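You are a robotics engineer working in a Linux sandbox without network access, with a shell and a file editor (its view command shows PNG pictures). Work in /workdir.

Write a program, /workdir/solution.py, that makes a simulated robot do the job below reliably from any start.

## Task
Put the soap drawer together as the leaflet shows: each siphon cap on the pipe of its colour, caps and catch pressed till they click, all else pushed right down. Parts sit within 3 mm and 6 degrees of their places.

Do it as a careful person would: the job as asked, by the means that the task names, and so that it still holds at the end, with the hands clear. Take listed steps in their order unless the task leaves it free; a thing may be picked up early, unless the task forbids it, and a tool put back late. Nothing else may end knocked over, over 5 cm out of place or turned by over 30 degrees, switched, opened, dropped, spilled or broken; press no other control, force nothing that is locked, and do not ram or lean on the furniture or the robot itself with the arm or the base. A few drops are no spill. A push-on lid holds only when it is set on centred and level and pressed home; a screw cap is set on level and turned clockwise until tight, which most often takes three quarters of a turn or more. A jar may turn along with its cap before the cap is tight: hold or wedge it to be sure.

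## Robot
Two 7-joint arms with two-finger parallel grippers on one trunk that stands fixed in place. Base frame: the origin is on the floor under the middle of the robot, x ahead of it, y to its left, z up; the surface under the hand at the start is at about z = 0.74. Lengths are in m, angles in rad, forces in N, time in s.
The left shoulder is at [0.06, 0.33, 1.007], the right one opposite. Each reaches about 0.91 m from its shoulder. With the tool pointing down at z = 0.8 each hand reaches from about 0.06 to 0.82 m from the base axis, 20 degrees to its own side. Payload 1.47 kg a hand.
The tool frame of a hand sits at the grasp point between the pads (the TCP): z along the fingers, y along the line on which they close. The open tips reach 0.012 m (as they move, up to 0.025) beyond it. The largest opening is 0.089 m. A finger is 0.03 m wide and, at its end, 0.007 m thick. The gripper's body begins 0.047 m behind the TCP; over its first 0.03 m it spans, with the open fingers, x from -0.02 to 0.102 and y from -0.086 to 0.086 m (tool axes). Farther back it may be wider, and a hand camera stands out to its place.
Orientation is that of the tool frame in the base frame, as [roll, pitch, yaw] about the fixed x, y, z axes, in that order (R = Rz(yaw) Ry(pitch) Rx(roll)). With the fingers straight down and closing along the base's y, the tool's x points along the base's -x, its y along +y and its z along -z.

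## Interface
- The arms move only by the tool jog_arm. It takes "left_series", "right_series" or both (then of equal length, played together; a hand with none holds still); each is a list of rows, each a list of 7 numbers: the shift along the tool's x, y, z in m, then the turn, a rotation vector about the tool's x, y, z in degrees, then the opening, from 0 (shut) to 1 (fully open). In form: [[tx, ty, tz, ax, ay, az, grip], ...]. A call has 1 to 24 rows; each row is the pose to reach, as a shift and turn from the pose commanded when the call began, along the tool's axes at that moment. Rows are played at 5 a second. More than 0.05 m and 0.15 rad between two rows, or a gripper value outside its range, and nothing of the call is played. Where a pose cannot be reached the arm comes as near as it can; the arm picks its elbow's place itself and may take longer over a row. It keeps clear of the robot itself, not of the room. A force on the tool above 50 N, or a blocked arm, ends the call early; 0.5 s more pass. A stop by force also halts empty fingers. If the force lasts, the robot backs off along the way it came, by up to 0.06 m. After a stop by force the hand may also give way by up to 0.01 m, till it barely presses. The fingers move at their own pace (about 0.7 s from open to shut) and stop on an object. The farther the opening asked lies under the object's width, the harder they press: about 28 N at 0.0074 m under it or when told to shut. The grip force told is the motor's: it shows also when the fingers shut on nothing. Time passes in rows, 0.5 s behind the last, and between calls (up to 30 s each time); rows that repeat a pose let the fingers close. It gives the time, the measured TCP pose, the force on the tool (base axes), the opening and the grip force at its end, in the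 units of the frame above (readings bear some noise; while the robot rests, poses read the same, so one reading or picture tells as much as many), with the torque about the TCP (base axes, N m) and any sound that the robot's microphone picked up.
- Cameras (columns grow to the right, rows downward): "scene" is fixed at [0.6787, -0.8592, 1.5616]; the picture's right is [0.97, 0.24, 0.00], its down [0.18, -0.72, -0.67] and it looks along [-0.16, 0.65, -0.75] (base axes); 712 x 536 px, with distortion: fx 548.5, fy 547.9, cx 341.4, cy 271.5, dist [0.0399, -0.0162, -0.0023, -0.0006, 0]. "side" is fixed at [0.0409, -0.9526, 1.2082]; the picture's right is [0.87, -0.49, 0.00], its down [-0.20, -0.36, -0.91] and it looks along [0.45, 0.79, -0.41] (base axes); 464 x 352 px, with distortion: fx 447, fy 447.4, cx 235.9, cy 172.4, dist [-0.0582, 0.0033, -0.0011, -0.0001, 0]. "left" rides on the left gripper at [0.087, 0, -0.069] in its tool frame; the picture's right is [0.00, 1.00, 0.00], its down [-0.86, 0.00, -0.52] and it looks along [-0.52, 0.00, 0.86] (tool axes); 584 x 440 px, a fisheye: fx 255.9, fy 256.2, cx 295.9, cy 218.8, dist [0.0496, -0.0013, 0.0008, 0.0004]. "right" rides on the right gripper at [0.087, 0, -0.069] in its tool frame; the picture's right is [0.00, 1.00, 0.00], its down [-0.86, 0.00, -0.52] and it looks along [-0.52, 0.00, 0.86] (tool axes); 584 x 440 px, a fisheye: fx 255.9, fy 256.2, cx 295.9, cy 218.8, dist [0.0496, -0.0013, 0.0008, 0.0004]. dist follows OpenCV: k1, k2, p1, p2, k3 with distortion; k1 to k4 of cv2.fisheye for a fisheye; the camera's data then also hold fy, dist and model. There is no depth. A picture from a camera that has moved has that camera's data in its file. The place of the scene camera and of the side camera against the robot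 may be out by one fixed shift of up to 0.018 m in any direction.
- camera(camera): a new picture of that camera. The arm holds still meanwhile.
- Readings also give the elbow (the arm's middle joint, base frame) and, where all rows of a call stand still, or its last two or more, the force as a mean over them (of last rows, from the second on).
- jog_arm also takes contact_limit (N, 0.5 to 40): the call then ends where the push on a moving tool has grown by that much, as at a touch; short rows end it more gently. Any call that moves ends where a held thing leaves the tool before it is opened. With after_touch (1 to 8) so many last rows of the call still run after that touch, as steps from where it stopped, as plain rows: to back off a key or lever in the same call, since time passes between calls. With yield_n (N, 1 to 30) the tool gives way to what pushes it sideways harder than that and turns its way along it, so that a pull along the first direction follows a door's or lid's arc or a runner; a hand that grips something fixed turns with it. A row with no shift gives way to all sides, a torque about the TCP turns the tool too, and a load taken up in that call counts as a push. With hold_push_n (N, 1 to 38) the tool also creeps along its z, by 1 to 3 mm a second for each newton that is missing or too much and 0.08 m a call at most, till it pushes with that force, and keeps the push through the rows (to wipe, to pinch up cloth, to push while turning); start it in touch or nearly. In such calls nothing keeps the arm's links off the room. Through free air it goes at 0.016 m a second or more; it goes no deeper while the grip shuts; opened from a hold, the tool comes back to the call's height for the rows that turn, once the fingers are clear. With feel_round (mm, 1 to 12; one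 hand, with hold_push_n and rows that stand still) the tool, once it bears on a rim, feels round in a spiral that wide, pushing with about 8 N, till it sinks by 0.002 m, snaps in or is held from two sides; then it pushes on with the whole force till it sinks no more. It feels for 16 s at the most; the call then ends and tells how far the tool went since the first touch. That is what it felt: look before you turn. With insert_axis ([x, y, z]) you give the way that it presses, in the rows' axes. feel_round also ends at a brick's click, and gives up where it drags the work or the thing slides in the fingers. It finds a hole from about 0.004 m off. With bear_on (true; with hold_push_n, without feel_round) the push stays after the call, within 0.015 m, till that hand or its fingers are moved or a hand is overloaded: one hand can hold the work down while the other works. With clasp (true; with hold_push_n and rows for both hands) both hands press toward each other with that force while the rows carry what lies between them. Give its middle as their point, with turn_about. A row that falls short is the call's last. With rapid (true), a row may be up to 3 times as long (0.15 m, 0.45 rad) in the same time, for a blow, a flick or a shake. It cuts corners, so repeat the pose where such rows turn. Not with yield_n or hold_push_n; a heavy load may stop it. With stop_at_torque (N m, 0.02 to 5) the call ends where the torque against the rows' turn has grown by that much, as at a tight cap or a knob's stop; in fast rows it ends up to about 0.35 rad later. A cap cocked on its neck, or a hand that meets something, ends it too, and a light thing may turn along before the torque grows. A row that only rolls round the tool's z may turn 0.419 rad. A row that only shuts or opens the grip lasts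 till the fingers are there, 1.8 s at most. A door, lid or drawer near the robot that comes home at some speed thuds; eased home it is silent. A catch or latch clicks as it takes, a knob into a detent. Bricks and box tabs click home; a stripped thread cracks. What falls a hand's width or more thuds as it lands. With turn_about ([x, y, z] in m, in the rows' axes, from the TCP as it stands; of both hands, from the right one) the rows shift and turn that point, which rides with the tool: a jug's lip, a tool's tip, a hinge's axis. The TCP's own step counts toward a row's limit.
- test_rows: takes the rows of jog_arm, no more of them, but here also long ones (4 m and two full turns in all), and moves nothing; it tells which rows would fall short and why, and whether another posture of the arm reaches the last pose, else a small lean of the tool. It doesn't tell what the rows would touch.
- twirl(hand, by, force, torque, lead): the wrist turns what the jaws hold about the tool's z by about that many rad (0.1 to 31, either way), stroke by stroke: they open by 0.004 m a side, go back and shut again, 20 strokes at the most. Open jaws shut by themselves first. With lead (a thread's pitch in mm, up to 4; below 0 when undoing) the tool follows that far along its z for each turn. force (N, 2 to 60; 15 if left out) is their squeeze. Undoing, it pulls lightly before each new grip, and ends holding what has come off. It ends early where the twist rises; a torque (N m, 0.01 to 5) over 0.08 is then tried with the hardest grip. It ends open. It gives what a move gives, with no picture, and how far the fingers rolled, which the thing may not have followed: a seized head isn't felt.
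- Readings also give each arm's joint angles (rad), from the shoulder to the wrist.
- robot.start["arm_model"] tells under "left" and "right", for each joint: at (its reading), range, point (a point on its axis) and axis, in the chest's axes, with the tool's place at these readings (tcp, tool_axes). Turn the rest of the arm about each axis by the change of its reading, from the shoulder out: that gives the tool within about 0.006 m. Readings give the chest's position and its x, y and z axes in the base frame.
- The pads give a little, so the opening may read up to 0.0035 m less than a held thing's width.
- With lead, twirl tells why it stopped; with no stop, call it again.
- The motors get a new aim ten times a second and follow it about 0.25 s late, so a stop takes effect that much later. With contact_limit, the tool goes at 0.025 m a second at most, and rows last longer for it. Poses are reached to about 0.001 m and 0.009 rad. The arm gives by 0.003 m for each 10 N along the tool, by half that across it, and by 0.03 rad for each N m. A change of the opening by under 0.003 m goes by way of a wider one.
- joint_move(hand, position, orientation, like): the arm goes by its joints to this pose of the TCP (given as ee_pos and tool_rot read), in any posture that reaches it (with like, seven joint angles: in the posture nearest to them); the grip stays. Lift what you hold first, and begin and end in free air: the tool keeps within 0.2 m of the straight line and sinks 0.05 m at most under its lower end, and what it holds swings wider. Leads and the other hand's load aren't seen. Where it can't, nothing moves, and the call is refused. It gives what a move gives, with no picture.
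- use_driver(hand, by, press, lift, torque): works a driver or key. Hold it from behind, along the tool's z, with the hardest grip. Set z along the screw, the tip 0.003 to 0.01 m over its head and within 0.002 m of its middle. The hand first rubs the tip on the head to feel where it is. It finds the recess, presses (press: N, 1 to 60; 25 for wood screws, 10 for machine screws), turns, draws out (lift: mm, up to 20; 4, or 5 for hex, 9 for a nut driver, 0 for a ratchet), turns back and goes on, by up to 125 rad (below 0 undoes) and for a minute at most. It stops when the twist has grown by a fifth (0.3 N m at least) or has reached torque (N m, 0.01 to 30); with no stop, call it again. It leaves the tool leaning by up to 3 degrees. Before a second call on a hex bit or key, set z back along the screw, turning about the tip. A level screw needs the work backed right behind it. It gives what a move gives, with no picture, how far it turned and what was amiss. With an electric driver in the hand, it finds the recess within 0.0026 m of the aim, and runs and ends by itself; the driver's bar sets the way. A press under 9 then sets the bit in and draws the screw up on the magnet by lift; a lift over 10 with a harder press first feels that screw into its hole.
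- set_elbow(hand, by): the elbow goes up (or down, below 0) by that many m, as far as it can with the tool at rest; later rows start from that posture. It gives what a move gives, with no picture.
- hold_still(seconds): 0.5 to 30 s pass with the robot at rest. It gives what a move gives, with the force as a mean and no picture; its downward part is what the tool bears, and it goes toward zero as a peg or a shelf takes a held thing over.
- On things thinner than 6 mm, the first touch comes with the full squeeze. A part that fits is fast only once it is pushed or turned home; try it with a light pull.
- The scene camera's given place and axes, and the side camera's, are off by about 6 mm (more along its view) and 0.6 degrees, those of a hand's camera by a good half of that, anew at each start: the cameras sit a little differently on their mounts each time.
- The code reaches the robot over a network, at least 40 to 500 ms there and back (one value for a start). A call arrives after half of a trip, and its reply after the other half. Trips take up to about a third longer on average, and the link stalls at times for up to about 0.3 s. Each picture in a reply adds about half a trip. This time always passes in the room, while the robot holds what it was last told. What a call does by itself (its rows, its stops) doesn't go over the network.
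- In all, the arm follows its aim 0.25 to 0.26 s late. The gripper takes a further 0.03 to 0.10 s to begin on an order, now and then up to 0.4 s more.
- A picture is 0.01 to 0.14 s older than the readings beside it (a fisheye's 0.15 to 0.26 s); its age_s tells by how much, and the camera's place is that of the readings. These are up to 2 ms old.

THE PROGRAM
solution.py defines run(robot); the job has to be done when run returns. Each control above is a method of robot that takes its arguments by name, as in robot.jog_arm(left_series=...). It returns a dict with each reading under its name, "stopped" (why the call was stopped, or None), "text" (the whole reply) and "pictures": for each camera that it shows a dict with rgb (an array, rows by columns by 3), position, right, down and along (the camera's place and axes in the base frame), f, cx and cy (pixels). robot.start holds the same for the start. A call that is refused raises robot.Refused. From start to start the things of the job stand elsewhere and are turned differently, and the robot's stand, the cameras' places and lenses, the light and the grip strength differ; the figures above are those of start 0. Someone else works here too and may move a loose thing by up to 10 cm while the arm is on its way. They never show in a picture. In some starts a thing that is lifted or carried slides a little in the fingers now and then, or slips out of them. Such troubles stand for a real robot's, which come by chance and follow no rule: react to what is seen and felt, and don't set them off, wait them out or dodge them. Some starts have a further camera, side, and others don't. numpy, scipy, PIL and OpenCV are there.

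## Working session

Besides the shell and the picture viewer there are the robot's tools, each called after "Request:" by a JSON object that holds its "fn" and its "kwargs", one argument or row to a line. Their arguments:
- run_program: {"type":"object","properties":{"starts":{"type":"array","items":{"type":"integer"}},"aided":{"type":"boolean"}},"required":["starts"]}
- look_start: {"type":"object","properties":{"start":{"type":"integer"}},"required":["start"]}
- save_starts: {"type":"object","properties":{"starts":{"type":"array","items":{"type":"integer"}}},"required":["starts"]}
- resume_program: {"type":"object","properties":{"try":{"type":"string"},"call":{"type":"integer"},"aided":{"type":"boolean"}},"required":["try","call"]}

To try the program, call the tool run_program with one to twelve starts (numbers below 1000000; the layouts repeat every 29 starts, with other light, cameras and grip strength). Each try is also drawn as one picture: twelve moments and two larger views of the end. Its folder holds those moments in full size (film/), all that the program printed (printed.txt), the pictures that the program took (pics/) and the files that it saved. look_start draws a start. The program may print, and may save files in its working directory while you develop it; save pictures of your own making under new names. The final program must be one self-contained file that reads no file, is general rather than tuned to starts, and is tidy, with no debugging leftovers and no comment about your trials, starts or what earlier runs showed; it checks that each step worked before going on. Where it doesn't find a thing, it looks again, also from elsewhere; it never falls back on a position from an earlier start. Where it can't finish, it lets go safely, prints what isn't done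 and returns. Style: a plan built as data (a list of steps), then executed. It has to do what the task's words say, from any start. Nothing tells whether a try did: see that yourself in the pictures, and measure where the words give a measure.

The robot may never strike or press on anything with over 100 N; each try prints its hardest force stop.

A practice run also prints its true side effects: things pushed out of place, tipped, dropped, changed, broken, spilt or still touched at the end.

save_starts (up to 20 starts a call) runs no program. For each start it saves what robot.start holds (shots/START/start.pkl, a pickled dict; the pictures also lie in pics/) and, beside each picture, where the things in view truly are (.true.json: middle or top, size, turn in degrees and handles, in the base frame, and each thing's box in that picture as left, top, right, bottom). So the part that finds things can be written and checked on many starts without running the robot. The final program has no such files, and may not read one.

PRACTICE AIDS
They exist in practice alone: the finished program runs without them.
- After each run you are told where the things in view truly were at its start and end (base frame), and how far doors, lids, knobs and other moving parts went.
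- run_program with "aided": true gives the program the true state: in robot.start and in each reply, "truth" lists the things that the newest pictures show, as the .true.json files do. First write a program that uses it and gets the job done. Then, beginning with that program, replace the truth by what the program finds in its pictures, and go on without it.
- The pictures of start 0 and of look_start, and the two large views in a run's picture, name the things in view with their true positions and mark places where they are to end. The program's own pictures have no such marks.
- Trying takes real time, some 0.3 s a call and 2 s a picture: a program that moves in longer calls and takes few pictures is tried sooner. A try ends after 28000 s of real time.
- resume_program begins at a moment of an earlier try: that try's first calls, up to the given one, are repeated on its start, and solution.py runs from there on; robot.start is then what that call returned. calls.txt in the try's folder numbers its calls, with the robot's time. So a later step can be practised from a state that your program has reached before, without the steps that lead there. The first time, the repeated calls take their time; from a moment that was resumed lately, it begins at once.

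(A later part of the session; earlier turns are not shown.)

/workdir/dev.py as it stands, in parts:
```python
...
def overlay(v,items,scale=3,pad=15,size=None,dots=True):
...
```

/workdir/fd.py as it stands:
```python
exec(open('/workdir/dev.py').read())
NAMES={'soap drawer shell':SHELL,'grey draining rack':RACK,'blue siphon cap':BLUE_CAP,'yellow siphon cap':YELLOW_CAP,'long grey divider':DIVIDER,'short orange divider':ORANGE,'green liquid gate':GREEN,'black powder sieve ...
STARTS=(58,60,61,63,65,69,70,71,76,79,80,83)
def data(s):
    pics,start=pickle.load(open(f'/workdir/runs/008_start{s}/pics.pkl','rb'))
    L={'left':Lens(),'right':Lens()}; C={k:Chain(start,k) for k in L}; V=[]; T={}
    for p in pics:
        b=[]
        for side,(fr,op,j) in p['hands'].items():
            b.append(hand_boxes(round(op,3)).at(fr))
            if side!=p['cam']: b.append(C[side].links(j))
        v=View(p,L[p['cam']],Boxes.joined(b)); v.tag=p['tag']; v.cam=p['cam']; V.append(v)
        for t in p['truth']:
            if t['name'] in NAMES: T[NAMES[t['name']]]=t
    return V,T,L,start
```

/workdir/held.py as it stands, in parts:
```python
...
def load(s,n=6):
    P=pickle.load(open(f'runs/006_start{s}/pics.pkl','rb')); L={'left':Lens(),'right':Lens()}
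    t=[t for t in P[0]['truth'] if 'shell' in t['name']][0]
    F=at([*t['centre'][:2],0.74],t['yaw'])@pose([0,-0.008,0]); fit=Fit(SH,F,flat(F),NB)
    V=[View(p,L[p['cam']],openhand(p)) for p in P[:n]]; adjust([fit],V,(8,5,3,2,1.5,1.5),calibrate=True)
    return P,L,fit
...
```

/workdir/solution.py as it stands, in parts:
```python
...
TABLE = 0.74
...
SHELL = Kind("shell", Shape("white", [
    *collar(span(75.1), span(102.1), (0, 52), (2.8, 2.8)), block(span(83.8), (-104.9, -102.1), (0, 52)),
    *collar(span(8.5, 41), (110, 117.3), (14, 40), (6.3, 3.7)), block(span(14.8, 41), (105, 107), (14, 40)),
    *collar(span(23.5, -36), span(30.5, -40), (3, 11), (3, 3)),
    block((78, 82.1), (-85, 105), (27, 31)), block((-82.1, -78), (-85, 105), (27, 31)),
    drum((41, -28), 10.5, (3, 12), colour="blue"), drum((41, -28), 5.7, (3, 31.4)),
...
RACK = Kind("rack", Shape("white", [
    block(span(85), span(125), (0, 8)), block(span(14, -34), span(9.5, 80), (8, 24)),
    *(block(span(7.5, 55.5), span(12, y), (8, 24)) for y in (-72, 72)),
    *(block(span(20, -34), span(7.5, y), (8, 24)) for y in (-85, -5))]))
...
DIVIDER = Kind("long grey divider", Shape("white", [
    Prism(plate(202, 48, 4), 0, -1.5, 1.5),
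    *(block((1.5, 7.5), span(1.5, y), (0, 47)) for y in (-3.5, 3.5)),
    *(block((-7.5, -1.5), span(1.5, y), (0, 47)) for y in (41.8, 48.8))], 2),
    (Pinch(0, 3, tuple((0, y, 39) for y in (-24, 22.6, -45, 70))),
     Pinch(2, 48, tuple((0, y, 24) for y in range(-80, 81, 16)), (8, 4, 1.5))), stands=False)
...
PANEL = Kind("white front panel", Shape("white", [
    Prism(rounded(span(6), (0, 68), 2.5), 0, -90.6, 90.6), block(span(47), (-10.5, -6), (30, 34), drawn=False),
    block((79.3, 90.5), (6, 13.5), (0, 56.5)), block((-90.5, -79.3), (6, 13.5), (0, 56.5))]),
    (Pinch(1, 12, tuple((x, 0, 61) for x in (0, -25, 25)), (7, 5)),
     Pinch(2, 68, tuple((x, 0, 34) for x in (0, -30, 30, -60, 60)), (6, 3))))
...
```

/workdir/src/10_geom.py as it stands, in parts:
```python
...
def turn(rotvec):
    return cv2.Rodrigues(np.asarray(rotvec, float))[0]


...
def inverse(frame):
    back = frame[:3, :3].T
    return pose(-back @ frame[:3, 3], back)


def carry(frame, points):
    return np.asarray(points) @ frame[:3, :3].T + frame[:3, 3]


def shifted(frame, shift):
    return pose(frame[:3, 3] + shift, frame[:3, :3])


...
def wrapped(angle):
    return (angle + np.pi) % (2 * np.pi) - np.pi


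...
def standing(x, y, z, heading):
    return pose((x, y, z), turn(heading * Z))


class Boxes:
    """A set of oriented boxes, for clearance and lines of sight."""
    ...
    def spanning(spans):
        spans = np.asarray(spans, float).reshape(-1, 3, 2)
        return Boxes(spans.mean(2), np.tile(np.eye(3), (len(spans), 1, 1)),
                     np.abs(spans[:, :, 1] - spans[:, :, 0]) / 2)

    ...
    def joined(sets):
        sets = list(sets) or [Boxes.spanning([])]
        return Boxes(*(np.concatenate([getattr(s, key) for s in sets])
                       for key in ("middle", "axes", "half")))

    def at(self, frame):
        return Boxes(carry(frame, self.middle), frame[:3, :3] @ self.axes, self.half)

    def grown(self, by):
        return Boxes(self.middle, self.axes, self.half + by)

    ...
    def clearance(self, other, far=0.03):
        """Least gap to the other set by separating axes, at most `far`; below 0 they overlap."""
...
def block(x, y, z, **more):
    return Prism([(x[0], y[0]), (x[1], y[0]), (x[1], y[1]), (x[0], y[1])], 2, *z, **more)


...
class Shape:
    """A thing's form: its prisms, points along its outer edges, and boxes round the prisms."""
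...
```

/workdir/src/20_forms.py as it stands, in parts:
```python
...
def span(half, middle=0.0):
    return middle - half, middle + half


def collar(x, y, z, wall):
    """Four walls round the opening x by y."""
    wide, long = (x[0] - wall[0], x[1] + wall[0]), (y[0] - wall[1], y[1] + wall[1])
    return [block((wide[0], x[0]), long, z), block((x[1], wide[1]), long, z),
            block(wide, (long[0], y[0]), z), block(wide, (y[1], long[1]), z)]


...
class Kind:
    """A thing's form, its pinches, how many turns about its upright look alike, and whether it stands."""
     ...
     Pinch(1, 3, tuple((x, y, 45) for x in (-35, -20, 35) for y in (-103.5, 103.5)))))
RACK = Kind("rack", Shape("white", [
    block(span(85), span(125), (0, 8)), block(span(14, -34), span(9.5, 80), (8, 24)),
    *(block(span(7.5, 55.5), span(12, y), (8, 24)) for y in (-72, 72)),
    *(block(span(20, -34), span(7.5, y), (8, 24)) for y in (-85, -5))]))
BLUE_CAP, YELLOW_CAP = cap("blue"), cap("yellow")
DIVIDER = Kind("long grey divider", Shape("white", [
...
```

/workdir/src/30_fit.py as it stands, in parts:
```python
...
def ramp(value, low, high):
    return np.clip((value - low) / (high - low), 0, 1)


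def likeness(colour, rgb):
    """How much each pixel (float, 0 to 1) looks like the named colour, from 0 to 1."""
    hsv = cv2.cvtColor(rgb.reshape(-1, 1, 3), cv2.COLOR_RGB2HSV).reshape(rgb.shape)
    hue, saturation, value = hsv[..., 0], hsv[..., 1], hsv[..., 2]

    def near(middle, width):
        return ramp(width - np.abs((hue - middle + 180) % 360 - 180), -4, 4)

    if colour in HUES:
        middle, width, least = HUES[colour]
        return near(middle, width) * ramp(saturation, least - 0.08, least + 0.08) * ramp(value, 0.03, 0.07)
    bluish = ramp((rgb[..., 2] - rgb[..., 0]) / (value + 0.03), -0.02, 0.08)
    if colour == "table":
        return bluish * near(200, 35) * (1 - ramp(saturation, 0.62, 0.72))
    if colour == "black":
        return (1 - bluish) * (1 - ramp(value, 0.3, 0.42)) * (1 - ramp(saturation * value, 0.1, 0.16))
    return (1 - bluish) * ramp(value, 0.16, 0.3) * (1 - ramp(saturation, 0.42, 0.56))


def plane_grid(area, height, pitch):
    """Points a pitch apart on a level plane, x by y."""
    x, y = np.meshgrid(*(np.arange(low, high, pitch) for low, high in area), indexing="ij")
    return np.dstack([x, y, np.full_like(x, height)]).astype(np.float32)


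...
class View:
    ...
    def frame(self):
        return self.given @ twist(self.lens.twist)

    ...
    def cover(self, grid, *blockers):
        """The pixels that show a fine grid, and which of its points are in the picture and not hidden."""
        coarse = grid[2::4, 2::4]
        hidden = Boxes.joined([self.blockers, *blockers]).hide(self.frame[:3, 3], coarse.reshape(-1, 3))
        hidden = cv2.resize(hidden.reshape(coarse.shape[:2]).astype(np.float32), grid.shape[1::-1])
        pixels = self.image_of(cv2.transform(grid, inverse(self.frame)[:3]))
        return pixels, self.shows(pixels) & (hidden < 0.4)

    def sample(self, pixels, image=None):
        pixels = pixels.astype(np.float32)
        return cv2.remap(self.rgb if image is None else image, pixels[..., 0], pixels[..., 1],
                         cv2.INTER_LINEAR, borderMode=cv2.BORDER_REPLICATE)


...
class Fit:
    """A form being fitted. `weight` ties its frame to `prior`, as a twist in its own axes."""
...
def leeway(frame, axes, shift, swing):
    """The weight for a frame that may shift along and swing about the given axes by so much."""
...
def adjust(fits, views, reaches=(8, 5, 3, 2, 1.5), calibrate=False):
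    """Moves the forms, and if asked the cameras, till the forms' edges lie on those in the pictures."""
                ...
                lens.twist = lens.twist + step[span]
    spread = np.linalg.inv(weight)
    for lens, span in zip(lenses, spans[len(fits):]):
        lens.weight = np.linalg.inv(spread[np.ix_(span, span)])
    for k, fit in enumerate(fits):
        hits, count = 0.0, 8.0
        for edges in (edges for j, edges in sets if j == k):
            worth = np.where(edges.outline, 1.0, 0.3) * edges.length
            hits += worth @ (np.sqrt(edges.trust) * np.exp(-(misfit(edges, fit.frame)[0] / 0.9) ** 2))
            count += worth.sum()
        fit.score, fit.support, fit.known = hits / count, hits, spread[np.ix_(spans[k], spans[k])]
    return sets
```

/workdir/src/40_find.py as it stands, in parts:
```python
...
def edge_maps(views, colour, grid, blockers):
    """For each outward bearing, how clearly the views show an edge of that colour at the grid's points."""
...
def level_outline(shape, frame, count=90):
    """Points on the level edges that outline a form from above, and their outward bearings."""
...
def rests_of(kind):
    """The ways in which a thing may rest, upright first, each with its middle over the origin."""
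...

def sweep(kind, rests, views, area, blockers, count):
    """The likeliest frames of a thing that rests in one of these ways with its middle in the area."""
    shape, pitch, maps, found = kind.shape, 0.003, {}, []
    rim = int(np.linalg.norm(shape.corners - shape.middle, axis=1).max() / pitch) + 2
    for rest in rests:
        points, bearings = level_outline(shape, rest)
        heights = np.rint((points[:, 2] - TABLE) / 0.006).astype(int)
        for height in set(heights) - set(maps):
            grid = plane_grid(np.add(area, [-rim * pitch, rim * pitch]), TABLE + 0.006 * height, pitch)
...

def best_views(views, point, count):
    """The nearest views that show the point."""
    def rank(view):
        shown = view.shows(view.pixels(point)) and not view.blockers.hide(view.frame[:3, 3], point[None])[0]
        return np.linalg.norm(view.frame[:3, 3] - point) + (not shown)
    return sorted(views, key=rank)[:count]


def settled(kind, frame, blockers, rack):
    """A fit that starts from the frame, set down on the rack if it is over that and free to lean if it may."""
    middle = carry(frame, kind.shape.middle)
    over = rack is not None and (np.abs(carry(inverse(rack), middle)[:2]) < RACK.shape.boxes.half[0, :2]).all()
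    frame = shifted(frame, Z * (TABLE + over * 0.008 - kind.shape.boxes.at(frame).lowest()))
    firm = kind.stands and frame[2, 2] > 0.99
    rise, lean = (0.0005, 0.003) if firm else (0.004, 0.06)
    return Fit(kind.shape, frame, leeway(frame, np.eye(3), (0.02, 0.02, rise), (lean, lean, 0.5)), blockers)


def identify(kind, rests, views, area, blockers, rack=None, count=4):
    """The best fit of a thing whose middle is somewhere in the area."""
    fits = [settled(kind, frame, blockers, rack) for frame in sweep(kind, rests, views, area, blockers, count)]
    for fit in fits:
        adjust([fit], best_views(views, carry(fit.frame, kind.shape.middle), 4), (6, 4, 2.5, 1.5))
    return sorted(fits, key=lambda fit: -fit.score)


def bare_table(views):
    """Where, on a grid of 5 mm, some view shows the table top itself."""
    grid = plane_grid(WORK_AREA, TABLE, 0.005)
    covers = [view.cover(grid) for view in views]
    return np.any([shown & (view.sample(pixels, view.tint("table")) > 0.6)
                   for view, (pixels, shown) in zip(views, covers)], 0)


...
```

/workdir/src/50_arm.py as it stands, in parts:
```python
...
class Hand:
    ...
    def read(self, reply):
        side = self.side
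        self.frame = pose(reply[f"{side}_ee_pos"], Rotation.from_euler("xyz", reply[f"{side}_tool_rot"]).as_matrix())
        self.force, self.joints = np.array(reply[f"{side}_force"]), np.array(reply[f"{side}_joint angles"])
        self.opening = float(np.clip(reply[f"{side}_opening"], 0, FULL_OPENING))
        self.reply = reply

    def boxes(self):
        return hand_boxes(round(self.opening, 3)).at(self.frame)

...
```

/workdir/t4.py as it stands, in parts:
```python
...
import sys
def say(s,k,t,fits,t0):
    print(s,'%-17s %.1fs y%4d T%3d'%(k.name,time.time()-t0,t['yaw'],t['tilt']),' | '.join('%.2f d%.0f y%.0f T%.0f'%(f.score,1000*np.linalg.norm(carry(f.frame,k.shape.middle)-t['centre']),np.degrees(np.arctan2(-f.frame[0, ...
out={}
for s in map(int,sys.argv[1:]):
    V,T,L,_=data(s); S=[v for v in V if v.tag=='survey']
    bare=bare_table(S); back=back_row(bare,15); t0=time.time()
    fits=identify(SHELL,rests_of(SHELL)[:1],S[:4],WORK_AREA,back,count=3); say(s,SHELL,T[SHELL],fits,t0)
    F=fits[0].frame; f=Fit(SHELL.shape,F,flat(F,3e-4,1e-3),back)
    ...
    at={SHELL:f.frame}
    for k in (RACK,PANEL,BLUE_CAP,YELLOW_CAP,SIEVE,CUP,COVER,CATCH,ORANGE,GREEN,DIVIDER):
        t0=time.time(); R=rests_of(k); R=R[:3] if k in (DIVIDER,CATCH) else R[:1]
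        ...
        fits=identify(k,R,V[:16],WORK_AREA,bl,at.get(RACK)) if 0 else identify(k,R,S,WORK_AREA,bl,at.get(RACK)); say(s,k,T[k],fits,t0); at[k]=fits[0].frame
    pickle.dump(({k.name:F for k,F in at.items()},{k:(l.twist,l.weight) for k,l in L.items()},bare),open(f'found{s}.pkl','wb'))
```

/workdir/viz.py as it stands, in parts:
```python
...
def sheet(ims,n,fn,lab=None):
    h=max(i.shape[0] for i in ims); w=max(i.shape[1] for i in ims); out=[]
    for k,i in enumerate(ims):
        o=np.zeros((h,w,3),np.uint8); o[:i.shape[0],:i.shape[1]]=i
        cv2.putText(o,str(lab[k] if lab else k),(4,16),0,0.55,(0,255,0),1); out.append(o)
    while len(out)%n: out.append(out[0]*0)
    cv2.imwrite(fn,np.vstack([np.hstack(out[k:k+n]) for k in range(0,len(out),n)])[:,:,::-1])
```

```bash
cd /workdir && python - <<'E'
s=open('src/40_find.py').read()
a=s.index('def sweep('); b=s.index('def best_views')
s=s[:a]+'''def sweep(kind, rests, views, spots, blockers, count):
    """The likeliest frames of a thing that rests in one of these ways with its middle near one of the spots."""
    shape, pitch, maps, found = kind.shape, 0.003, {}, []
    rim = int(np.linalg.norm(shape.corners - shape.middle, axis=1).max() / pitch) + 2
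    low, high = spots.min(0)[:2], spots.max(0)[:2]
    grid = plane_grid(np.c_[low - rim * pitch, high + (rim + 1) * pitch], TABLE, pitch)
    rows, columns = np.array(grid.shape[:2]) - 2 * rim
    allowed = np.zeros((rows, columns), np.uint8)
    allowed[tuple(((spots[:, :2] - low) / pitch).astype(int).T)] = 1
    allowed = cv2.dilate(allowed, None)
    for rest in rests:
        points, bearings = level_outline(shape, rest)
        heights = np.rint((points[:, 2] - TABLE) / 0.006).astype(int)
        for height in set(heights) - set(maps):
            maps[height] = edge_maps(views, shape.colour, grid + np.float32(0.006 * height * Z), blockers)
        radius = np.linalg.norm(points[:, :2], axis=1).max()
        headings = np.arange(0, 2 * np.pi / (kind.fold if rest[2, 2] > 0.9 else 1), min(0.3, 2 * pitch / radius))
        merits = np.zeros((len(headings), rows, columns), np.float32)
        sides = np.rint(bearings * 2 / np.pi + 0.01).astype(int) % 4
        for merit, heading in zip(merits, headings):
            cells = rim + np.rint((points @ turn(heading * Z).T)[:, :2] / pitch).astype(int)
            layers = np.rint((bearings + heading) * 8 / np.pi).astype(int) % 16
            sums = np.zeros((4, rows, columns), np.float32)
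            for side, height, layer, (row, column) in zip(sides, heights, layers, cells):
                sums[side] += maps[height][layer, row:row + rows, column:column + columns]
            merit += allowed * np.sqrt(sums).sum(0) ** 2 / len(points)
        near = max(4, int(0.25 * radius / pitch))
        for _ in range(count):
            k, row, column = np.unravel_index(merits.argmax(), merits.shape)
            found.append((merits[k, row, column], standing(*grid[row + rim, column + rim, :2], 0, headings[k]) @ rest))
            alike = np.abs(wrapped(headings - headings[k])) < 0.5
            merits[alike, max(0, row - near):row + near + 1, max(0, column - near):column + near + 1] = 0
    return [frame for _, frame in sorted(found, key=lambda entry: -entry[0])[:count + 2 * (len(rests) - 1)]]


'''+s[b:]
s=s.replace('''def identify(kind, rests, views, area, blockers, rack=None, count=4):
    """The best fit of a thing whose middle is somewhere in the area."""
    fits = [settled(kind, frame, blockers, rack) for frame in sweep(kind, rests, views, area, blockers, count)]''','''def identify(kind, rests, views, spots, blockers, rack=None, count=4):
    """The best fit of a thing whose middle is near one of the spots."""
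    fits = [settled(kind, frame, blockers, rack) for frame in sweep(kind, rests, views, spots, blockers, count)]''')
a=s.index('def bare_table(')
s=s[:a]+'''class Ground:
    """The table top on a grid of 5 mm: where some view shows it bare, and how far it extends."""

    def __init__(self, views):
        self.grid = plane_grid(WORK_AREA, TABLE, 0.005)
        covers = [view.cover(self.grid) for view in views]
        self.bare = np.any([shown & (view.sample(pixels, view.tint("table")) > 0.6)
                            for view, (pixels, shown) in zip(views, covers)], 0).astype(np.uint8)
        _, labels, stats, _ = cv2.connectedComponentsWithStats(
            cv2.morphologyEx(self.bare, cv2.MORPH_OPEN, np.ones((5, 5), np.uint8)))
        largest = labels == 1 + stats[1:, cv2.CC_STAT_AREA].argmax()
        corners = cv2.boxPoints(cv2.minAreaRect(cv2.findNonZero(largest.astype(np.uint8))))
        top = cv2.fillConvexPoly(np.zeros_like(self.bare), np.rint(corners).astype(np.int32), 1)
        self.inland = cv2.distanceTransform(top, cv2.DIST_L2, 5) * 0.005

    def spots(self, point=None, within=None, margin=0.015):
        """Points on the table top, all of them or those near the given one."""
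        spots = self.grid[self.inland > margin]
        return spots if point is None else spots[np.linalg.norm((spots - point)[:, :2], axis=1) < within]

    def back_row(self, size):
        """Columns over all that is at least so many cells wide and stands along the back of the table."""
        solid = cv2.morphologyEx(1 - self.bare, cv2.MORPH_OPEN, np.ones((size, size), np.uint8))
        depths = np.cumprod(solid[::-1], 0).sum(0) * 0.005
        (_, back), (first, _) = WORK_AREA
        strips = [(first + 0.005 * k, depths[k:k + 6].max()) for k in range(0, len(depths), 6)]
        return Boxes.spanning([[(back - min(depth, 0.33) - 0.005, back + 0.2), (y - 0.008, y + 0.033),
                                (TABLE - 0.01, TABLE + 0.27)] for y, depth in strips if depth])
'''
open('src/40_find.py','w').write(s)
s=open('t4.py').read()
s=s.replace("bare=bare_table(S); back=back_row(bare,15)","G=Ground(S); back=G.back_row(15); bare=G.bare").replace('WORK_AREA','G.spots()')
s=s.replace("def say(s,k,t,fits,t0):\n","def say(s,k,t,fits,t0):\n    d=1000*np.linalg.norm(carry(fits[0].frame,k.shape.middle)-t['centre'])\n    if d<5 and k is not DIVIDER and fits[0].score>0.3: return\n")
open('t4.py','w').write(s)
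E
python t4.py 65 76 61 60 63 69 > o1.txt & python t4.py 58 71 83 70 79 80 > o2.txt; wait; cat o1.txt o2.txt
```

```text
65 shell             3.7s y -90 T  0 0.50 d5 y-90 T0 | 0.38 d12 y90 T0 | 0.24 d48 y-0 T0
65 long grey divider 3.8s y-155 T 90 0.37 d416 y-178 T90 | 0.37 d415 y2 T89 | 0.37 d415 y2 T90 | 0.36 d415 y-178 T91
76 orange divider    2.2s y -92 T  0 0.19 d501 y-14 T1 | 0.19 d503 y164 T1 | 0.15 d513 y155 T4 | 0.11 d501 y-5 T0
76 long grey divider 4.6s y-110 T 17 0.38 d162 y-92 T89 | 0.38 d162 y88 T89 | 0.30 d411 y175 T91 | 0.30 d411 y-5 T87
61 long grey divider 2.9s y  12 T 90 0.40 d402 y-9 T86 | 0.32 d7 y98 T86 | 0.30 d5 y-81 T86 | 0.29 d5 y-81 T94
60 long grey divider 2.8s y  91 T 90 0.43 d1 y175 T91 | 0.39 d1 y-5 T91 | 0.38 d1 y175 T89 | 0.38 d1 y-5 T89
63 shell             3.4s y -93 T  0 0.37 d6 y-93 T0 | 0.25 d15 y87 T0 | 0.15 d40 y178 T0
63 long grey divider 4.8s y -82 T 90 0.63 d2 y3 T93 | 0.57 d2 y-177 T93 | 0.56 d2 y3 T86 | 0.55 d2 y-177 T86
69 long grey divider 2.9s y  76 T104 0.46 d3 y-104 T95 | 0.40 d3 y76 T85 | 0.38 d3 y-104 T85 | 0.35 d449 y-176 T94
58 orange divider    2.3s y -90 T  0 0.18 d513 y-15 T5 | 0.18 d513 y166 T5 | 0.17 d505 y-10 T2 | 0.16 d514 y162 T4
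58 long grey divider 5.5s y 106 T 90 0.60 d2 y17 T95 | 0.56 d1 y-163 T95 | 0.56 d2 y17 T85 | 0.56 d2 y-164 T85
71 shell             2.1s y -90 T  0 0.30 d7 y-90 T0 | 0.22 d16 y91 T0 | 0.13 d40 y0 T0
71 long grey divider 5.4s y-129 T107 0.49 d1 y41 T107 | 0.44 d2 y-139 T107 | 0.43 d2 y41 T73 | 0.43 d2 y-139 T73
83 orange divider    0.8s y-100 T  0 0.35 d5 y170 T2 | 0.30 d5 y-10 T1 | 0.29 d5 y170 T1 | 0.08 d490 y172 T0
83 long grey divider 5.0s y -92 T 90 0.53 d3 y-8 T95 | 0.49 d3 y172 T95 | 0.48 d3 y-7 T85 | 0.48 d3 y173 T85
70 orange divider    2.1s y -97 T  0 0.34 d7 y171 T3 | 0.33 d4 y171 T1 | 0.32 d4 y172 T3 | 0.10 d540 y167 T0
70 green gate        2.2s y -97 T  0 0.48 d5 y172 T2 | 0.47 d5 y-7 T2 | 0.44 d5 y171 T0 | 0.43 d0 y171 T0
70 long grey divider 5.2s y-121 T 79 0.43 d2 y-121 T76 | 0.40 d2 y59 T104 | 0.39 d2 y-121 T104 | 0.39 d2 y59 T76
79 shell             2.7s y  75 T  0 0.38 d8 y75 T1 | 0.26 d19 y-105 T0 | 0.11 d235 y-88 T0
79 long grey divider 3.5s y-112 T 90 0.53 d3 y-28 T93 | 0.47 d3 y152 T94 | 0.46 d3 y-28 T86 | 0.46 d3 y152 T86
80 shell             3.3s y  -2 T  0 0.44 d7 y-2 T0 | 0.38 d12 y178 T0 | 0.18 d36 y178 T0
80 long grey divider 5.1s y -94 T  0 0.32 d327 y-174 T89 | 0.32 d327 y6 T90 | 0.30 d481 y5 T88 | 0.30 d481 y-174 T90
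```

```bash
cd /workdir && python - <<'E'
s=open('src/40_find.py').read()
a=s.index('def settled('); b=s.index('class Ground')
s=s[:a]+'''def settled(kind, frame, blockers):
    """A fit that starts from the frame; a thing that does not stand firmly is free to lean."""
    firm = kind.stands and frame[2, 2] > 0.99
    rise, lean = (0.0005, 0.003) if firm else (0.003, 0.06)
    return Fit(kind.shape, frame, leeway(frame, np.eye(3), (0.02, 0.02, rise), (lean, lean, 0.5)), blockers)


def identify(kind, rests, views, floors, blockers, count=3):
    """The best fit of a thing that rests on one of the floors, each a set of level spots."""
    fits = [settled(kind, frame, blockers) for spots in floors if len(spots) for frame in sweep(
        kind, [shifted(rest, Z * (spots[0, 2] - TABLE)) for rest in rests], views, spots, blockers, count)]
    for fit in fits:
        adjust([fit], best_views(views, carry(fit.frame, kind.shape.middle), 4), (6, 4, 2.5, 1.5))
    return sorted(fits, key=lambda fit: -fit.score)


'''+s[b:]
a=s.index('        self.inland =')
s=s[:a]+'''        solid = cv2.morphologyEx(1 - self.bare, cv2.MORPH_OPEN, np.ones((8, 8), np.uint8))
        behind = np.cumprod(solid[::-1], 0)[::-1] * (self.grid[..., 0] > 0.72)
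        self.inland = cv2.distanceTransform(top * (behind == 0), cv2.DIST_L2, 5) * 0.005
        (_, back), (first, _) = WORK_AREA
        strips = [(first + 0.005 * k, 0.005 * behind[:, k:k + 6].sum(0).max()) for k in range(0, len(behind[0]), 6)]
        self.back_row = Boxes.spanning([[(back - depth - 0.005, back + 0.2), (y - 0.008, y + 0.033),
                                         (TABLE - 0.01, TABLE + 0.27)] for y, depth in strips if depth])

    def floors(self, at, point=None, within=None):
        """Spots where a thing may lie: on the table, on the rack, in the shell; all, or those near a point."""
        spots = self.grid[self.inland > 0.008]
        if point is not None:
            spots = spots[np.linalg.norm((spots - point)[:, :2], axis=1) < within]
        floors = []
        for kind, half, level in ((RACK, (0.085, 0.125), 0.008), (SHELL, (0.075, 0.102), 0.003)):
            if kind in at:
                over = (np.abs(carry(inverse(at[kind]), spots)[:, :2]) < half).all(1)
                floors.append(spots[over] + level * Z)
                spots = spots[~over]
        return [spots] + floors
'''
s=s.replace('"""The table top on a grid of 5 mm: where some view shows it bare, and how far it extends."""','"""The table top on a grid of 5 mm: where it shows bare, how far it extends, and what stands along its back."""')
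open('src/40_find.py','w').write(s)
s=open('t4.py').read()
s=s.replace("G.back_row(15)","G.back_row").replace("S[:4],G.spots()","S[:4],G.floors({})")
s=s.replace("identify(k,R,V[:16],G.spots(),bl,at.get(RACK)) if 0 else identify(k,R,S,G.spots(),bl,at.get(RACK))","identify(k,R,S,G.floors(at)[:-1],bl)")
s=s.replace("say(s,SHELL,T[SHELL],fits,t0)","")
open('t4.py','w').write(s)
E
sed -i 's/count=3); $/count=3)/' t4.py
python t4.py 65 76 61 60 63 69 > o1.txt & python t4.py 58 71 83 70 79 80 > o2.txt; wait; cat o1.txt o2.txt
```

```text
65 long grey divider 4.4s y-155 T 90 0.44 d389 y-178 T90 | 0.39 d423 y2 T90 | 0.36 d3 y-65 T87 | 0.35 d3 y115 T92
76 orange divider    2.0s y -92 T  0 0.38 d5 y-2 T2 | 0.38 d5 y178 T2 | 0.37 d5 y-2 T2 | 0.11 d474 y165 T0
76 long grey divider 5.2s y-110 T 17 0.41 d2 y-110 T15 | 0.38 d407 y-5 T90 | 0.38 d161 y-92 T90 | 0.38 d161 y88 T90
61 long grey divider 4.5s y  12 T 90 0.38 d2 y102 T95 | 0.34 d1 y-78 T89 | 0.33 d2 y102 T87 | 0.33 d1 y-78 T89
60 long grey divider 5.1s y  91 T 90 0.43 d1 y175 T91 | 0.39 d1 y-5 T91 | 0.38 d1 y-5 T90 | 0.38 d1 y175 T89
63 blue cap          1.7s y  66 T  0 0.28 d3 y13 T0 | 0.18 d562 y14 T0 | 0.12 d591 y-0 T0 | 0.00 d258 y-0 T0
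63 long grey divider 10.7s y -82 T 90 0.63 d2 y3 T93 | 0.56 d2 y-177 T93 | 0.55 d2 y3 T87 | 0.54 d2 y-177 T87
69 long grey divider 5.1s y  76 T104 0.46 d3 y-104 T96 | 0.46 d4 y-104 T95 | 0.40 d3 y76 T85 | 0.38 d3 y-104 T85
58 long grey divider 5.4s y 106 T 90 0.60 d2 y17 T94 | 0.56 d1 y-163 T94 | 0.56 d2 y-164 T85 | 0.56 d2 y17 T85
71 long grey divider 6.9s y-129 T107 0.49 d1 y41 T107 | 0.49 d1 y41 T107 | 0.43 d1 y-139 T107 | 0.43 d2 y41 T73
83 long grey divider 4.6s y -92 T 90 0.53 d3 y-8 T95 | 0.49 d3 y172 T95 | 0.48 d3 y-7 T85 | 0.48 d3 y173 T85
70 orange divider    1.0s y -97 T  0 0.35 d5 y172 T2 | 0.32 d5 y171 T1 | 0.31 d5 y-8 T2 | 0.12 d400 y89 T1
70 green gate        1.6s y -97 T  0 0.49 d5 y-8 T2 | 0.49 d5 y173 T2 | 0.44 d5 y171 T0 | 0.12 d47 y171 T3
70 long grey divider 4.9s y-121 T 79 0.43 d2 y-121 T76 | 0.40 d2 y59 T103 | 0.39 d2 y-122 T103 | 0.39 d2 y59 T76
79 long grey divider 8.4s y-112 T 90 0.52 d3 y-28 T93 | 0.47 d3 y152 T94 | 0.46 d3 y-28 T86 | 0.45 d3 y152 T86
80 long grey divider 10.0s y -94 T  0 0.34 d327 y6 T91 | 0.33 d481 y5 T91 | 0.33 d327 y-174 T91 | 0.33 d25 y86 T93
```

```bash
cd /workdir && cat > t5.py <<'E'
exec(open('fd.py').read())
KN={k.name:k for k in NAMES.values()}
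ims=[]
for s in (65,80,76):
    V,T,L,_=data(s); S=V[:8]; at,ls,_=pickle.load(open(f'found{s}.pkl','rb')); at={KN[k]:F for k,F in at.items() if k!=DIVIDER.name}
    for k in L: L[k].twist,L[k].weight=ls[k]
    G=Ground(S); bl=Boxes.joined([G.back_row]+[q.shape.boxes.at(F).grown(0.002*(q is not RACK)) for q,F in at.items()])
    fits=identify(DIVIDER,rests_of(DIVIDER)[:3],S,G.floors(at)[:-1],bl)
    print(s,[(round(f.score,2),round(f.support),carry(f.frame,DIVIDER.shape.middle).round(2).tolist()) for f in fits[:6]])
    for f in (fits[0],fits[2]):
        v=best_views(S,carry(f.frame,DIVIDER.shape.middle),1)[0]; ims.append(overlay(v,[(DIVIDER.shape,f.frame)],pad=40,size=(480,400)))
sheet(ims,3,'v/s.png')
E
python t5.py
```

```text
65 [(np.float64(0.37), 448, [0.86, -0.14, 0.75]), (np.float64(0.37), 442, [0.86, -0.14, 0.75]), (np.float64(0.36), 432, [0.86, -0.14, 0.75]), (np.float64(0.36), 484, [0.64, 0.21, 0.76]), (np.float64(0.36), 435, [0.86, -0.14, 0.75]), (np.float64(0.35), 468, [0.64, 0.21, 0.76])]
80 [(np.float64(0.41), 321, [0.83, -0.25, 0.75]), (np.float64(0.34), 326, [0.83, -0.25, 0.75]), (np.float64(0.34), 331, [0.83, -0.25, 0.75]), (np.float64(0.33), 415, [0.54, 0.11, 0.76]), (np.float64(0.33), 340, [0.51, 0.11, 0.76]), (np.float64(0.33), 418, [0.54, 0.11, 0.76])]
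76 [(np.float64(0.41), 551, [0.55, 0.16, 0.77]), (np.float64(0.38), 274, [0.65, 0.28, 0.75]), (np.float64(0.38), 299, [0.65, 0.28, 0.75]), (np.float64(0.35), 373, [0.73, 0.23, 0.75]), (np.float64(0.34), 306, [0.65, 0.28, 0.75]), (np.float64(0.32), 288, [0.65, 0.28, 0.75])]
```

View /workdir/v/s.png

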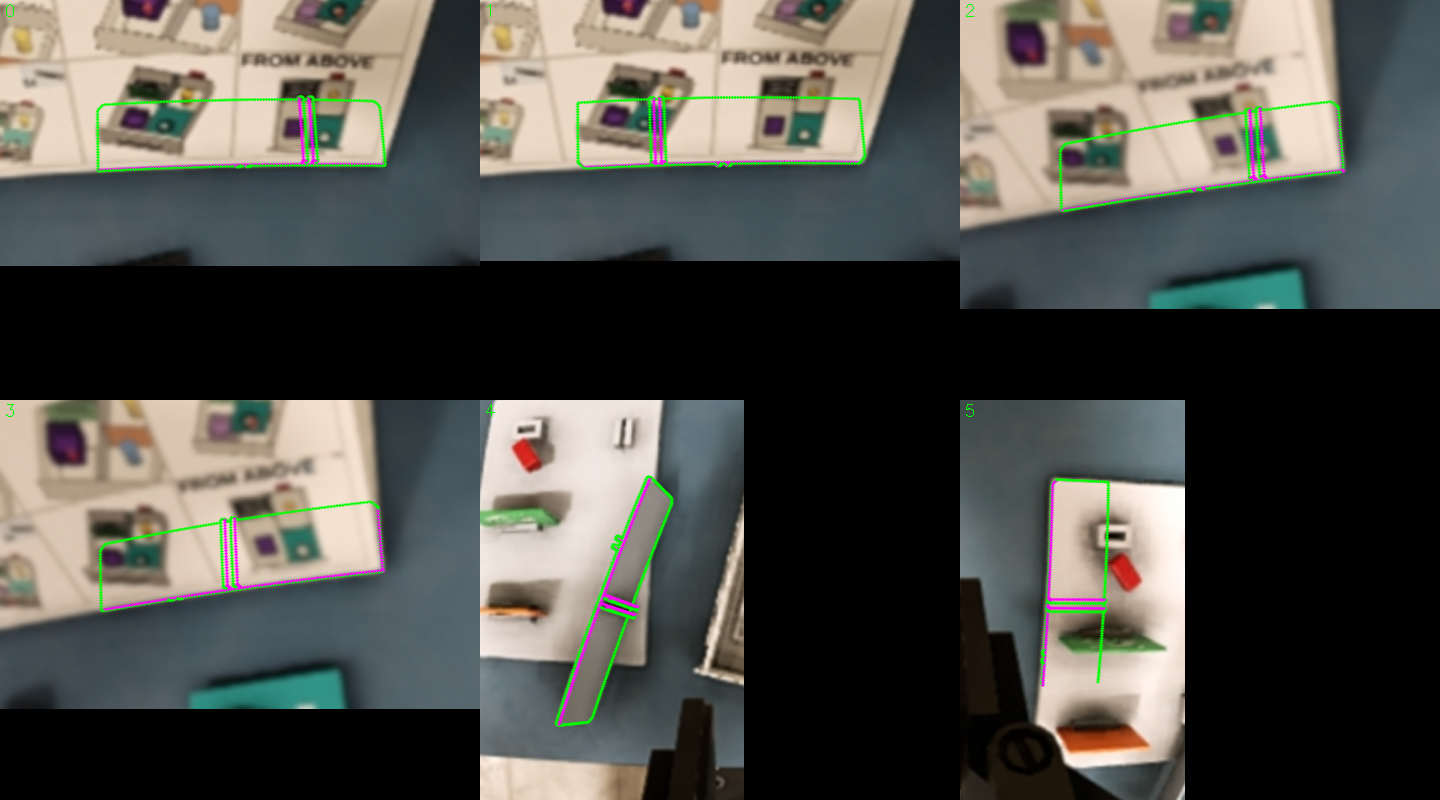

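```bash
cd /workdir && python - <<'E'
s=open('src/40_find.py').read()
a=s.index('        _, labels, stats, _'); b=s.index('        behind = ')
s=s[:a]+'''        _, labels, stats, _ = cv2.connectedComponentsWithStats(self.bare, connectivity=4)
        self.bare = (labels == 1 + stats[1:, cv2.CC_STAT_AREA].argmax()).astype(np.uint8)
        wide = cv2.morphologyEx(self.bare, cv2.MORPH_OPEN, np.ones((5, 5), np.uint8))
        corners = cv2.boxPoints(cv2.minAreaRect(cv2.findNonZero(wide)))
        top = cv2.fillConvexPoly(np.zeros_like(wide), np.rint(corners).astype(np.int32), 1)
        solid = cv2.morphologyEx(1 - self.bare, cv2.MORPH_OPEN, np.ones((8, 8), np.uint8))
'''+s[b:]
s=s.replace('''            found.append((merits[k, row, column], standing(*grid[row + rim, column + rim, :2], 0, headings[k]) @ rest))
''','''            found.append((merits[k, row, column], standing(*grid[row + rim, column + rim, :2], 0, headings[k]) @ rest))
''')
a=s.index('        for _ in range(count):'); b=s.index('def best_views')
s=s[:a]+'''        near, peaks = max(4, int(0.25 * radius / pitch)), []
        for _ in range(4 * count):
            k, row, column = np.unravel_index(merits.argmax(), merits.shape)
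            frame = standing(*grid[row + rim, column + rim, :2], 0, headings[k]) @ rest
            if merits[k, row, column] > 0.03 and shape.boxes.at(frame).clearance(blockers, 0.0) > -0.009:
                peaks.append((merits[k, row, column], frame))
            alike = np.abs(wrapped(headings - headings[k])) < 0.5
            merits[alike, max(0, row - near):row + near + 1, max(0, column - near):column + near + 1] = 0
        found += peaks[:count]
    return [frame for merit, frame in found if merit > 0.4 * max(merit for merit, _ in found)]


'''+s[b:]
s=s.replace("        near = max(4, int(0.25 * radius / pitch))\n","")
s=s.replace('''4), (6, 4, 2.5, 1.5))
''','''4), (6, 4, 2.5, 1.5))
        fit.score *= 0.5 + 0.5 * ramp(kind.shape.boxes.at(fit.frame).clearance(blockers, 0.0), -0.009, -0.005)
''')
open('src/40_find.py','w').write(s)
s=open('src/20_forms.py').read()
a=s.index('RACK = '); b=s.index('BLUE_CAP, ')
s=s[:a]+'''RACK = Kind("rack", Shape("white", [
    block(span(85), span(125), (0, 8)), *collar(span(8.6, -34), span(3.6, 80), (8, 24), (5.4, 5.9)),
    *(block(span(2.5, x), span(12, y), (8, 24)) for x in (50.5, 60.5) for y in (-72, 72)),
    *(block(span(20, -34), span(2.5, y), (8, 24)) for y in (-90, -80, -10, 0))]))
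'''+s[b:]
open('src/20_forms.py','w').write(s)
s=open('t4.py').read()
s=s.replace(".grown(0.002*(q is not RACK))","")
open('t4.py','w').write(s)
E
python t4.py 65 76 61 60 63 69 > o1.txt & python t4.py 58 71 83 70 79 80 > o2.txt; wait; cat o1.txt o2.txt
```

```text
65 long grey divider 9.2s y-155 T 90 0.36 d3 y-65 T87 | 0.35 d3 y115 T92 | 0.34 d217 y-90 T6 | 0.32 d5 y115 T86
76 orange divider    2.7s y -92 T  0 0.38 d5 y-2 T2 | 0.38 d5 y178 T2 | 0.37 d6 y178 T3 | 0.11 d474 y165 T0
76 long grey divider 9.5s y-110 T 17 0.41 d2 y-110 T15 | 0.31 d911 y-90 T85 | 0.30 d910 y90 T85 | 0.30 d919 y90 T85
61 long grey divider 9.2s y  12 T 90 0.61 d271 y90 T1 | 0.48 d271 y-90 T1 | 0.38 d2 y102 T95 | 0.37 d281 y90 T0
60 long grey divider 8.9s y  91 T 90 0.43 d1 y175 T91 | 0.39 d1 y-5 T91 | 0.38 d1 y-5 T90 | 0.38 d1 y175 T89
63 long grey divider 8.4s y -82 T 90 0.63 d2 y3 T93 | 0.56 d2 y-177 T93 | 0.55 d2 y3 T87 | 0.54 d2 y-177 T87
69 long grey divider 7.1s y  76 T104 0.46 d3 y-104 T96 | 0.46 d4 y-104 T95 | 0.43 d149 y90 T1 | 0.40 d147 y-91 T2
58 long grey divider 7.6s y 106 T 90 0.60 d2 y17 T94 | 0.56 d1 y-163 T94 | 0.56 d2 y-164 T85 | 0.56 d2 y17 T85
71 long grey divider 8.5s y-129 T107 0.49 d1 y41 T107 | 0.49 d1 y41 T107 | 0.43 d2 y-139 T107 | 0.43 d2 y41 T73
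83 long grey divider 7.1s y -92 T 90 0.53 d3 y-8 T95 | 0.49 d3 y172 T95 | 0.48 d3 y-7 T85 | 0.48 d3 y173 T85
70 blue cap          1.0s y-124 T  0 0.30 d3 y-2 T0 | 0.17 d547 y-1 T0
70 orange divider    2.2s y -97 T  0 0.33 d5 y171 T0 | 0.33 d4 y172 T2 | 0.32 d5 y-8 T2 | 0.12 d400 y89 T1
70 green gate        2.9s y -97 T  0 0.48 d5 y-7 T3 | 0.47 d5 y173 T3 | 0.44 d5 y171 T0 | 0.13 d47 y171 T3
70 long grey divider 11.1s y-121 T 79 0.43 d2 y-121 T76 | 0.40 d2 y59 T103 | 0.39 d2 y-122 T103 | 0.39 d2 y59 T76
79 long grey divider 9.6s y-112 T 90 0.52 d3 y-28 T93 | 0.47 d3 y152 T94 | 0.46 d3 y-28 T86 | 0.45 d3 y152 T86
80 rack              3.7s y -94 T  0 0.29 d2 y-94 T0 | 0.23 d2 y86 T0 | 0.16 d39 y-94 T0
80 long grey divider 10.2s y -94 T  0 0.34 d327 y6 T91 | 0.33 d327 y-174 T91 | 0.33 d308 y5 T2 | 0.32 d327 y-174 T89
```

```bash
cd /workdir && sed -i 's/np.sqrt(edges.trust) \* np.exp/ramp(edges.trust, 0.07, 0.3) * np.exp/' src/30_fit.py && sed -i 's/for s in (65,80,76)/for s in (65,80,61)/; s/\.grown(0.002\*(q is not RACK))//' t5.py && sed -i 's/^    for f in (fits\[0\],fits\[2\]):/    ims.append(cv2.resize((np.dstack([G.bare,G.inland>0.008,G.bare])*255).astype(np.uint8)[::-1,::-1],None,fx=1.7,fy=1.7))\n    for f in (fits[0],fits[2]):/' t5.py && python t5.py | sed 's/np.float64//g'
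```

```text
65 [((0.43), 573, [0.64, 0.21, 0.76]), ((0.42), 554, [0.64, 0.21, 0.76]), ((0.37), 488, [0.64, 0.21, 0.76]), ((0.35), 471, [0.64, 0.21, 0.76]), ((0.33), 438, [0.46, 0.58, 0.76]), ((0.33), 467, [0.55, -0.7, 0.74])]
80 [((0.37), 426, [0.52, 0.12, 0.77]), ((0.35), 512, [0.81, -0.04, 0.75]), ((0.34), 509, [0.81, -0.04, 0.75]), ((0.34), 450, [0.8, -0.08, 0.77]), ((0.34), 478, [0.79, -0.04, 0.77]), ((0.34), 478, [0.79, -0.04, 0.77])]
61 [((0.47), 406, [0.68, 0.03, 0.77]), ((0.43), 614, [0.6, 0.13, 0.76]), ((0.39), 194, [0.68, 0.02, 0.76]), ((0.37), 527, [0.6, 0.13, 0.76]), ((0.36), 519, [0.6, 0.13, 0.76]), ((0.36), 512, [0.6, 0.13, 0.76])]
```

View /workdir/v/s.png

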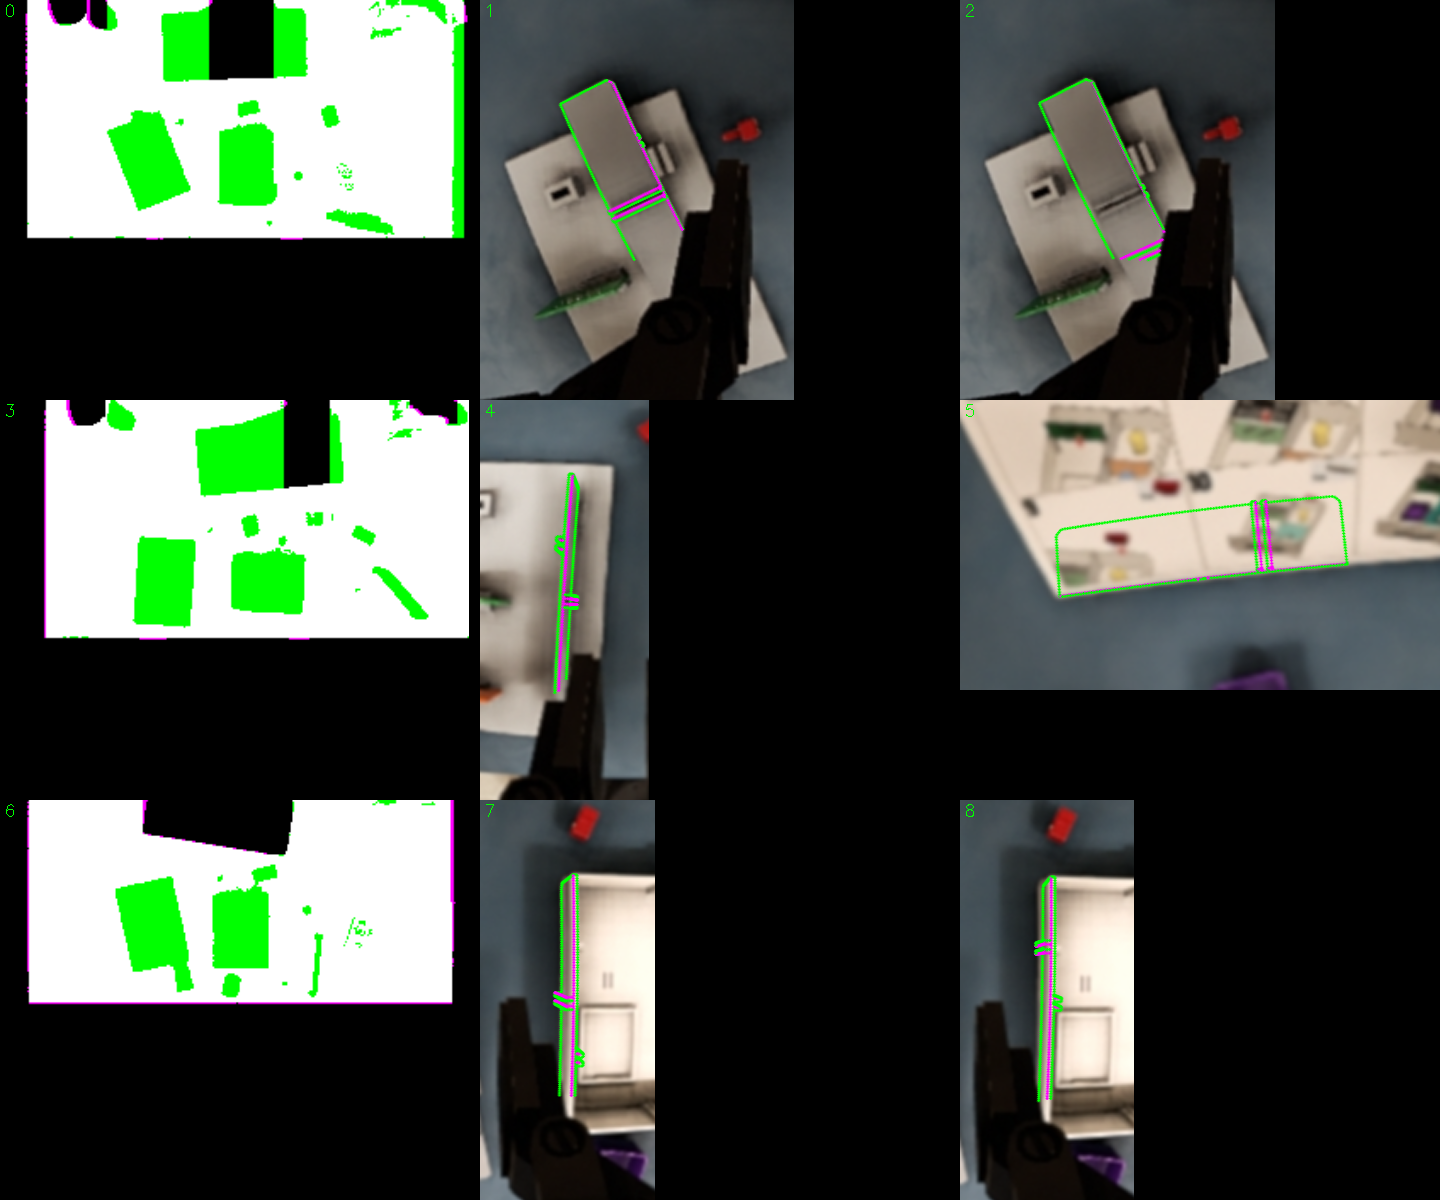

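```bash
cd /workdir && python - <<'E'
s=open('src/40_find.py').read()
a=s.index('        covers = ['); b=s.index('    def floors(')
s=s[:a]+'''        covers = [view.cover(self.grid) for view in views]
        votes = sum(shown * (view.sample(pixels, view.tint("table")) - 0.3)
                    for view, (pixels, shown) in zip(views, covers))
        self.bare = (votes > 0.2).astype(np.uint8)
        _, labels, stats, _ = cv2.connectedComponentsWithStats(opened(self.bare, 5))
        largest = (labels == 1 + stats[1:, cv2.CC_STAT_AREA].argmax()).astype(np.uint8)
        corners = cv2.boxPoints(cv2.minAreaRect(cv2.findNonZero(largest)))
        top = cv2.fillConvexPoly(np.zeros_like(largest), np.rint(corners).astype(np.int32), 1)
        _, labels = cv2.connectedComponents(opened(top * (1 - self.bare) * (self.grid[..., 0] > 0.72), 8))
        behind = np.cumsum(np.isin(labels, labels[-4:]) & (labels > 0), 0) > 0
        self.inland = cv2.distanceTransform(top * ~behind, cv2.DIST_L2, 5) * 0.005
        (_, back), (first, _) = WORK_AREA
        strips = [(first + 0.005 * k, 0.005 * behind[:, k:k + 6].sum(0).max()) for k in range(0, len(behind[0]), 6)]
        self.back_row = Boxes.spanning([[(back - depth, back + 0.2), (y - 0.005, y + 0.03),
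                                         (TABLE - 0.01, TABLE + 0.27)] for y, depth in strips if depth])

'''+s[b:]
s=s.replace('class Ground:','''def opened(mask, size):
    return cv2.morphologyEx(mask, cv2.MORPH_OPEN, np.ones((size, size), np.uint8))


class Ground:''')
s=s.replace('self.inland > 0.008','self.inland > 0.012')
open('src/40_find.py','w').write(s)
s=open('src/30_fit.py').read()
s=s.replace('ramp(saturation, 0.62, 0.72)','ramp(saturation, 0.5, 0.62)')
open('src/30_fit.py','w').write(s)
s=open('t4.py').read()
s=s.replace("q.shape.boxes.at(F)","q.shape.boxes.at(F).grown(0.005*(q in (SHELL,PANEL)))")
s=s.replace("    pickle.dump(","    cv2.imwrite(f'v/g{s}.png',(np.dstack([G.bare,G.inland>0.012,G.bare])*255).astype(np.uint8)[::-1,::-1])\n    pickle.dump(")
open('t4.py','w').write(s)
E
python t4.py 65 76 61 60 63 69 > o1.txt & python t4.py 58 71 83 70 79 80 > o2.txt; wait; cat o1.txt o2.txt; python -c "
from viz import *
import glob
sheet([cv2.imread(f) for f in sorted(glob.glob('v/g[0-9]*.png'))],4,'v/s.png')"
```

```text
65 long grey divider 9.4s y-155 T 90 0.43 d3 y-65 T87 | 0.41 d3 y115 T92 | 0.37 d5 y115 T86 | 0.35 d233 y-178 T6
76 orange divider    2.5s y -92 T  0 0.44 d5 y178 T2 | 0.43 d5 y-2 T2 | 0.42 d6 y178 T3 | 0.12 d478 y-10 T0
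76 long grey divider 8.0s y-110 T 17 0.47 d2 y-110 T15 | 0.33 d2 y70 T15 | 0.25 d155 y-0 T11 | 0.25 d132 y180 T11
61 long grey divider 9.0s y  12 T 90 0.43 d2 y102 T95 | 0.37 d1 y-78 T89 | 0.36 d2 y102 T87 | 0.36 d1 y-78 T89
60 long grey divider 8.6s y  91 T 90 0.45 d1 y175 T91 | 0.39 d1 y-5 T91 | 0.38 d1 y175 T90 | 0.38 d1 y-5 T90
63 long grey divider 7.5s y -82 T 90 0.66 d2 y3 T93 | 0.57 d2 y-177 T93 | 0.56 d2 y3 T86 | 0.55 d2 y-177 T86
69 long grey divider 9.1s y  76 T104 0.54 d4 y-104 T95 | 0.54 d3 y-104 T96 | 0.45 d4 y76 T85 | 0.43 d4 y76 T95
58 long grey divider 10.3s y 106 T 90 0.62 d2 y17 T94 | 0.57 d1 y-163 T94 | 0.56 d2 y-164 T85 | 0.56 d2 y17 T85
71 long grey divider 8.2s y-129 T107 0.54 d1 y41 T107 | 0.54 d1 y41 T107 | 0.45 d2 y41 T73 | 0.45 d2 y-139 T107
83 long grey divider 7.4s y -92 T 90 0.55 d3 y-8 T95 | 0.49 d3 y172 T95 | 0.48 d3 y-7 T85 | 0.48 d3 y173 T85
70 green gate        2.5s y -97 T  0 0.52 d5 y-7 T3 | 0.50 d5 y173 T3 | 0.48 d5 y171 T1 | 0.13 d48 y170 T3
70 long grey divider 7.5s y-121 T 79 0.46 d2 y-121 T76 | 0.40 d2 y59 T103 | 0.40 d2 y-122 T104 | 0.39 d2 y59 T76
79 long grey divider 5.4s y-112 T 90 0.55 d3 y-28 T93 | 0.47 d3 y152 T94 | 0.46 d3 y-28 T86 | 0.45 d3 y151 T86
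80 long grey divider 7.6s y -94 T  0 0.37 d2 y-94 T2 | 0.35 d417 y89 T7 | 0.33 d2 y86 T2 | 0.30 d419 y89 T7
```

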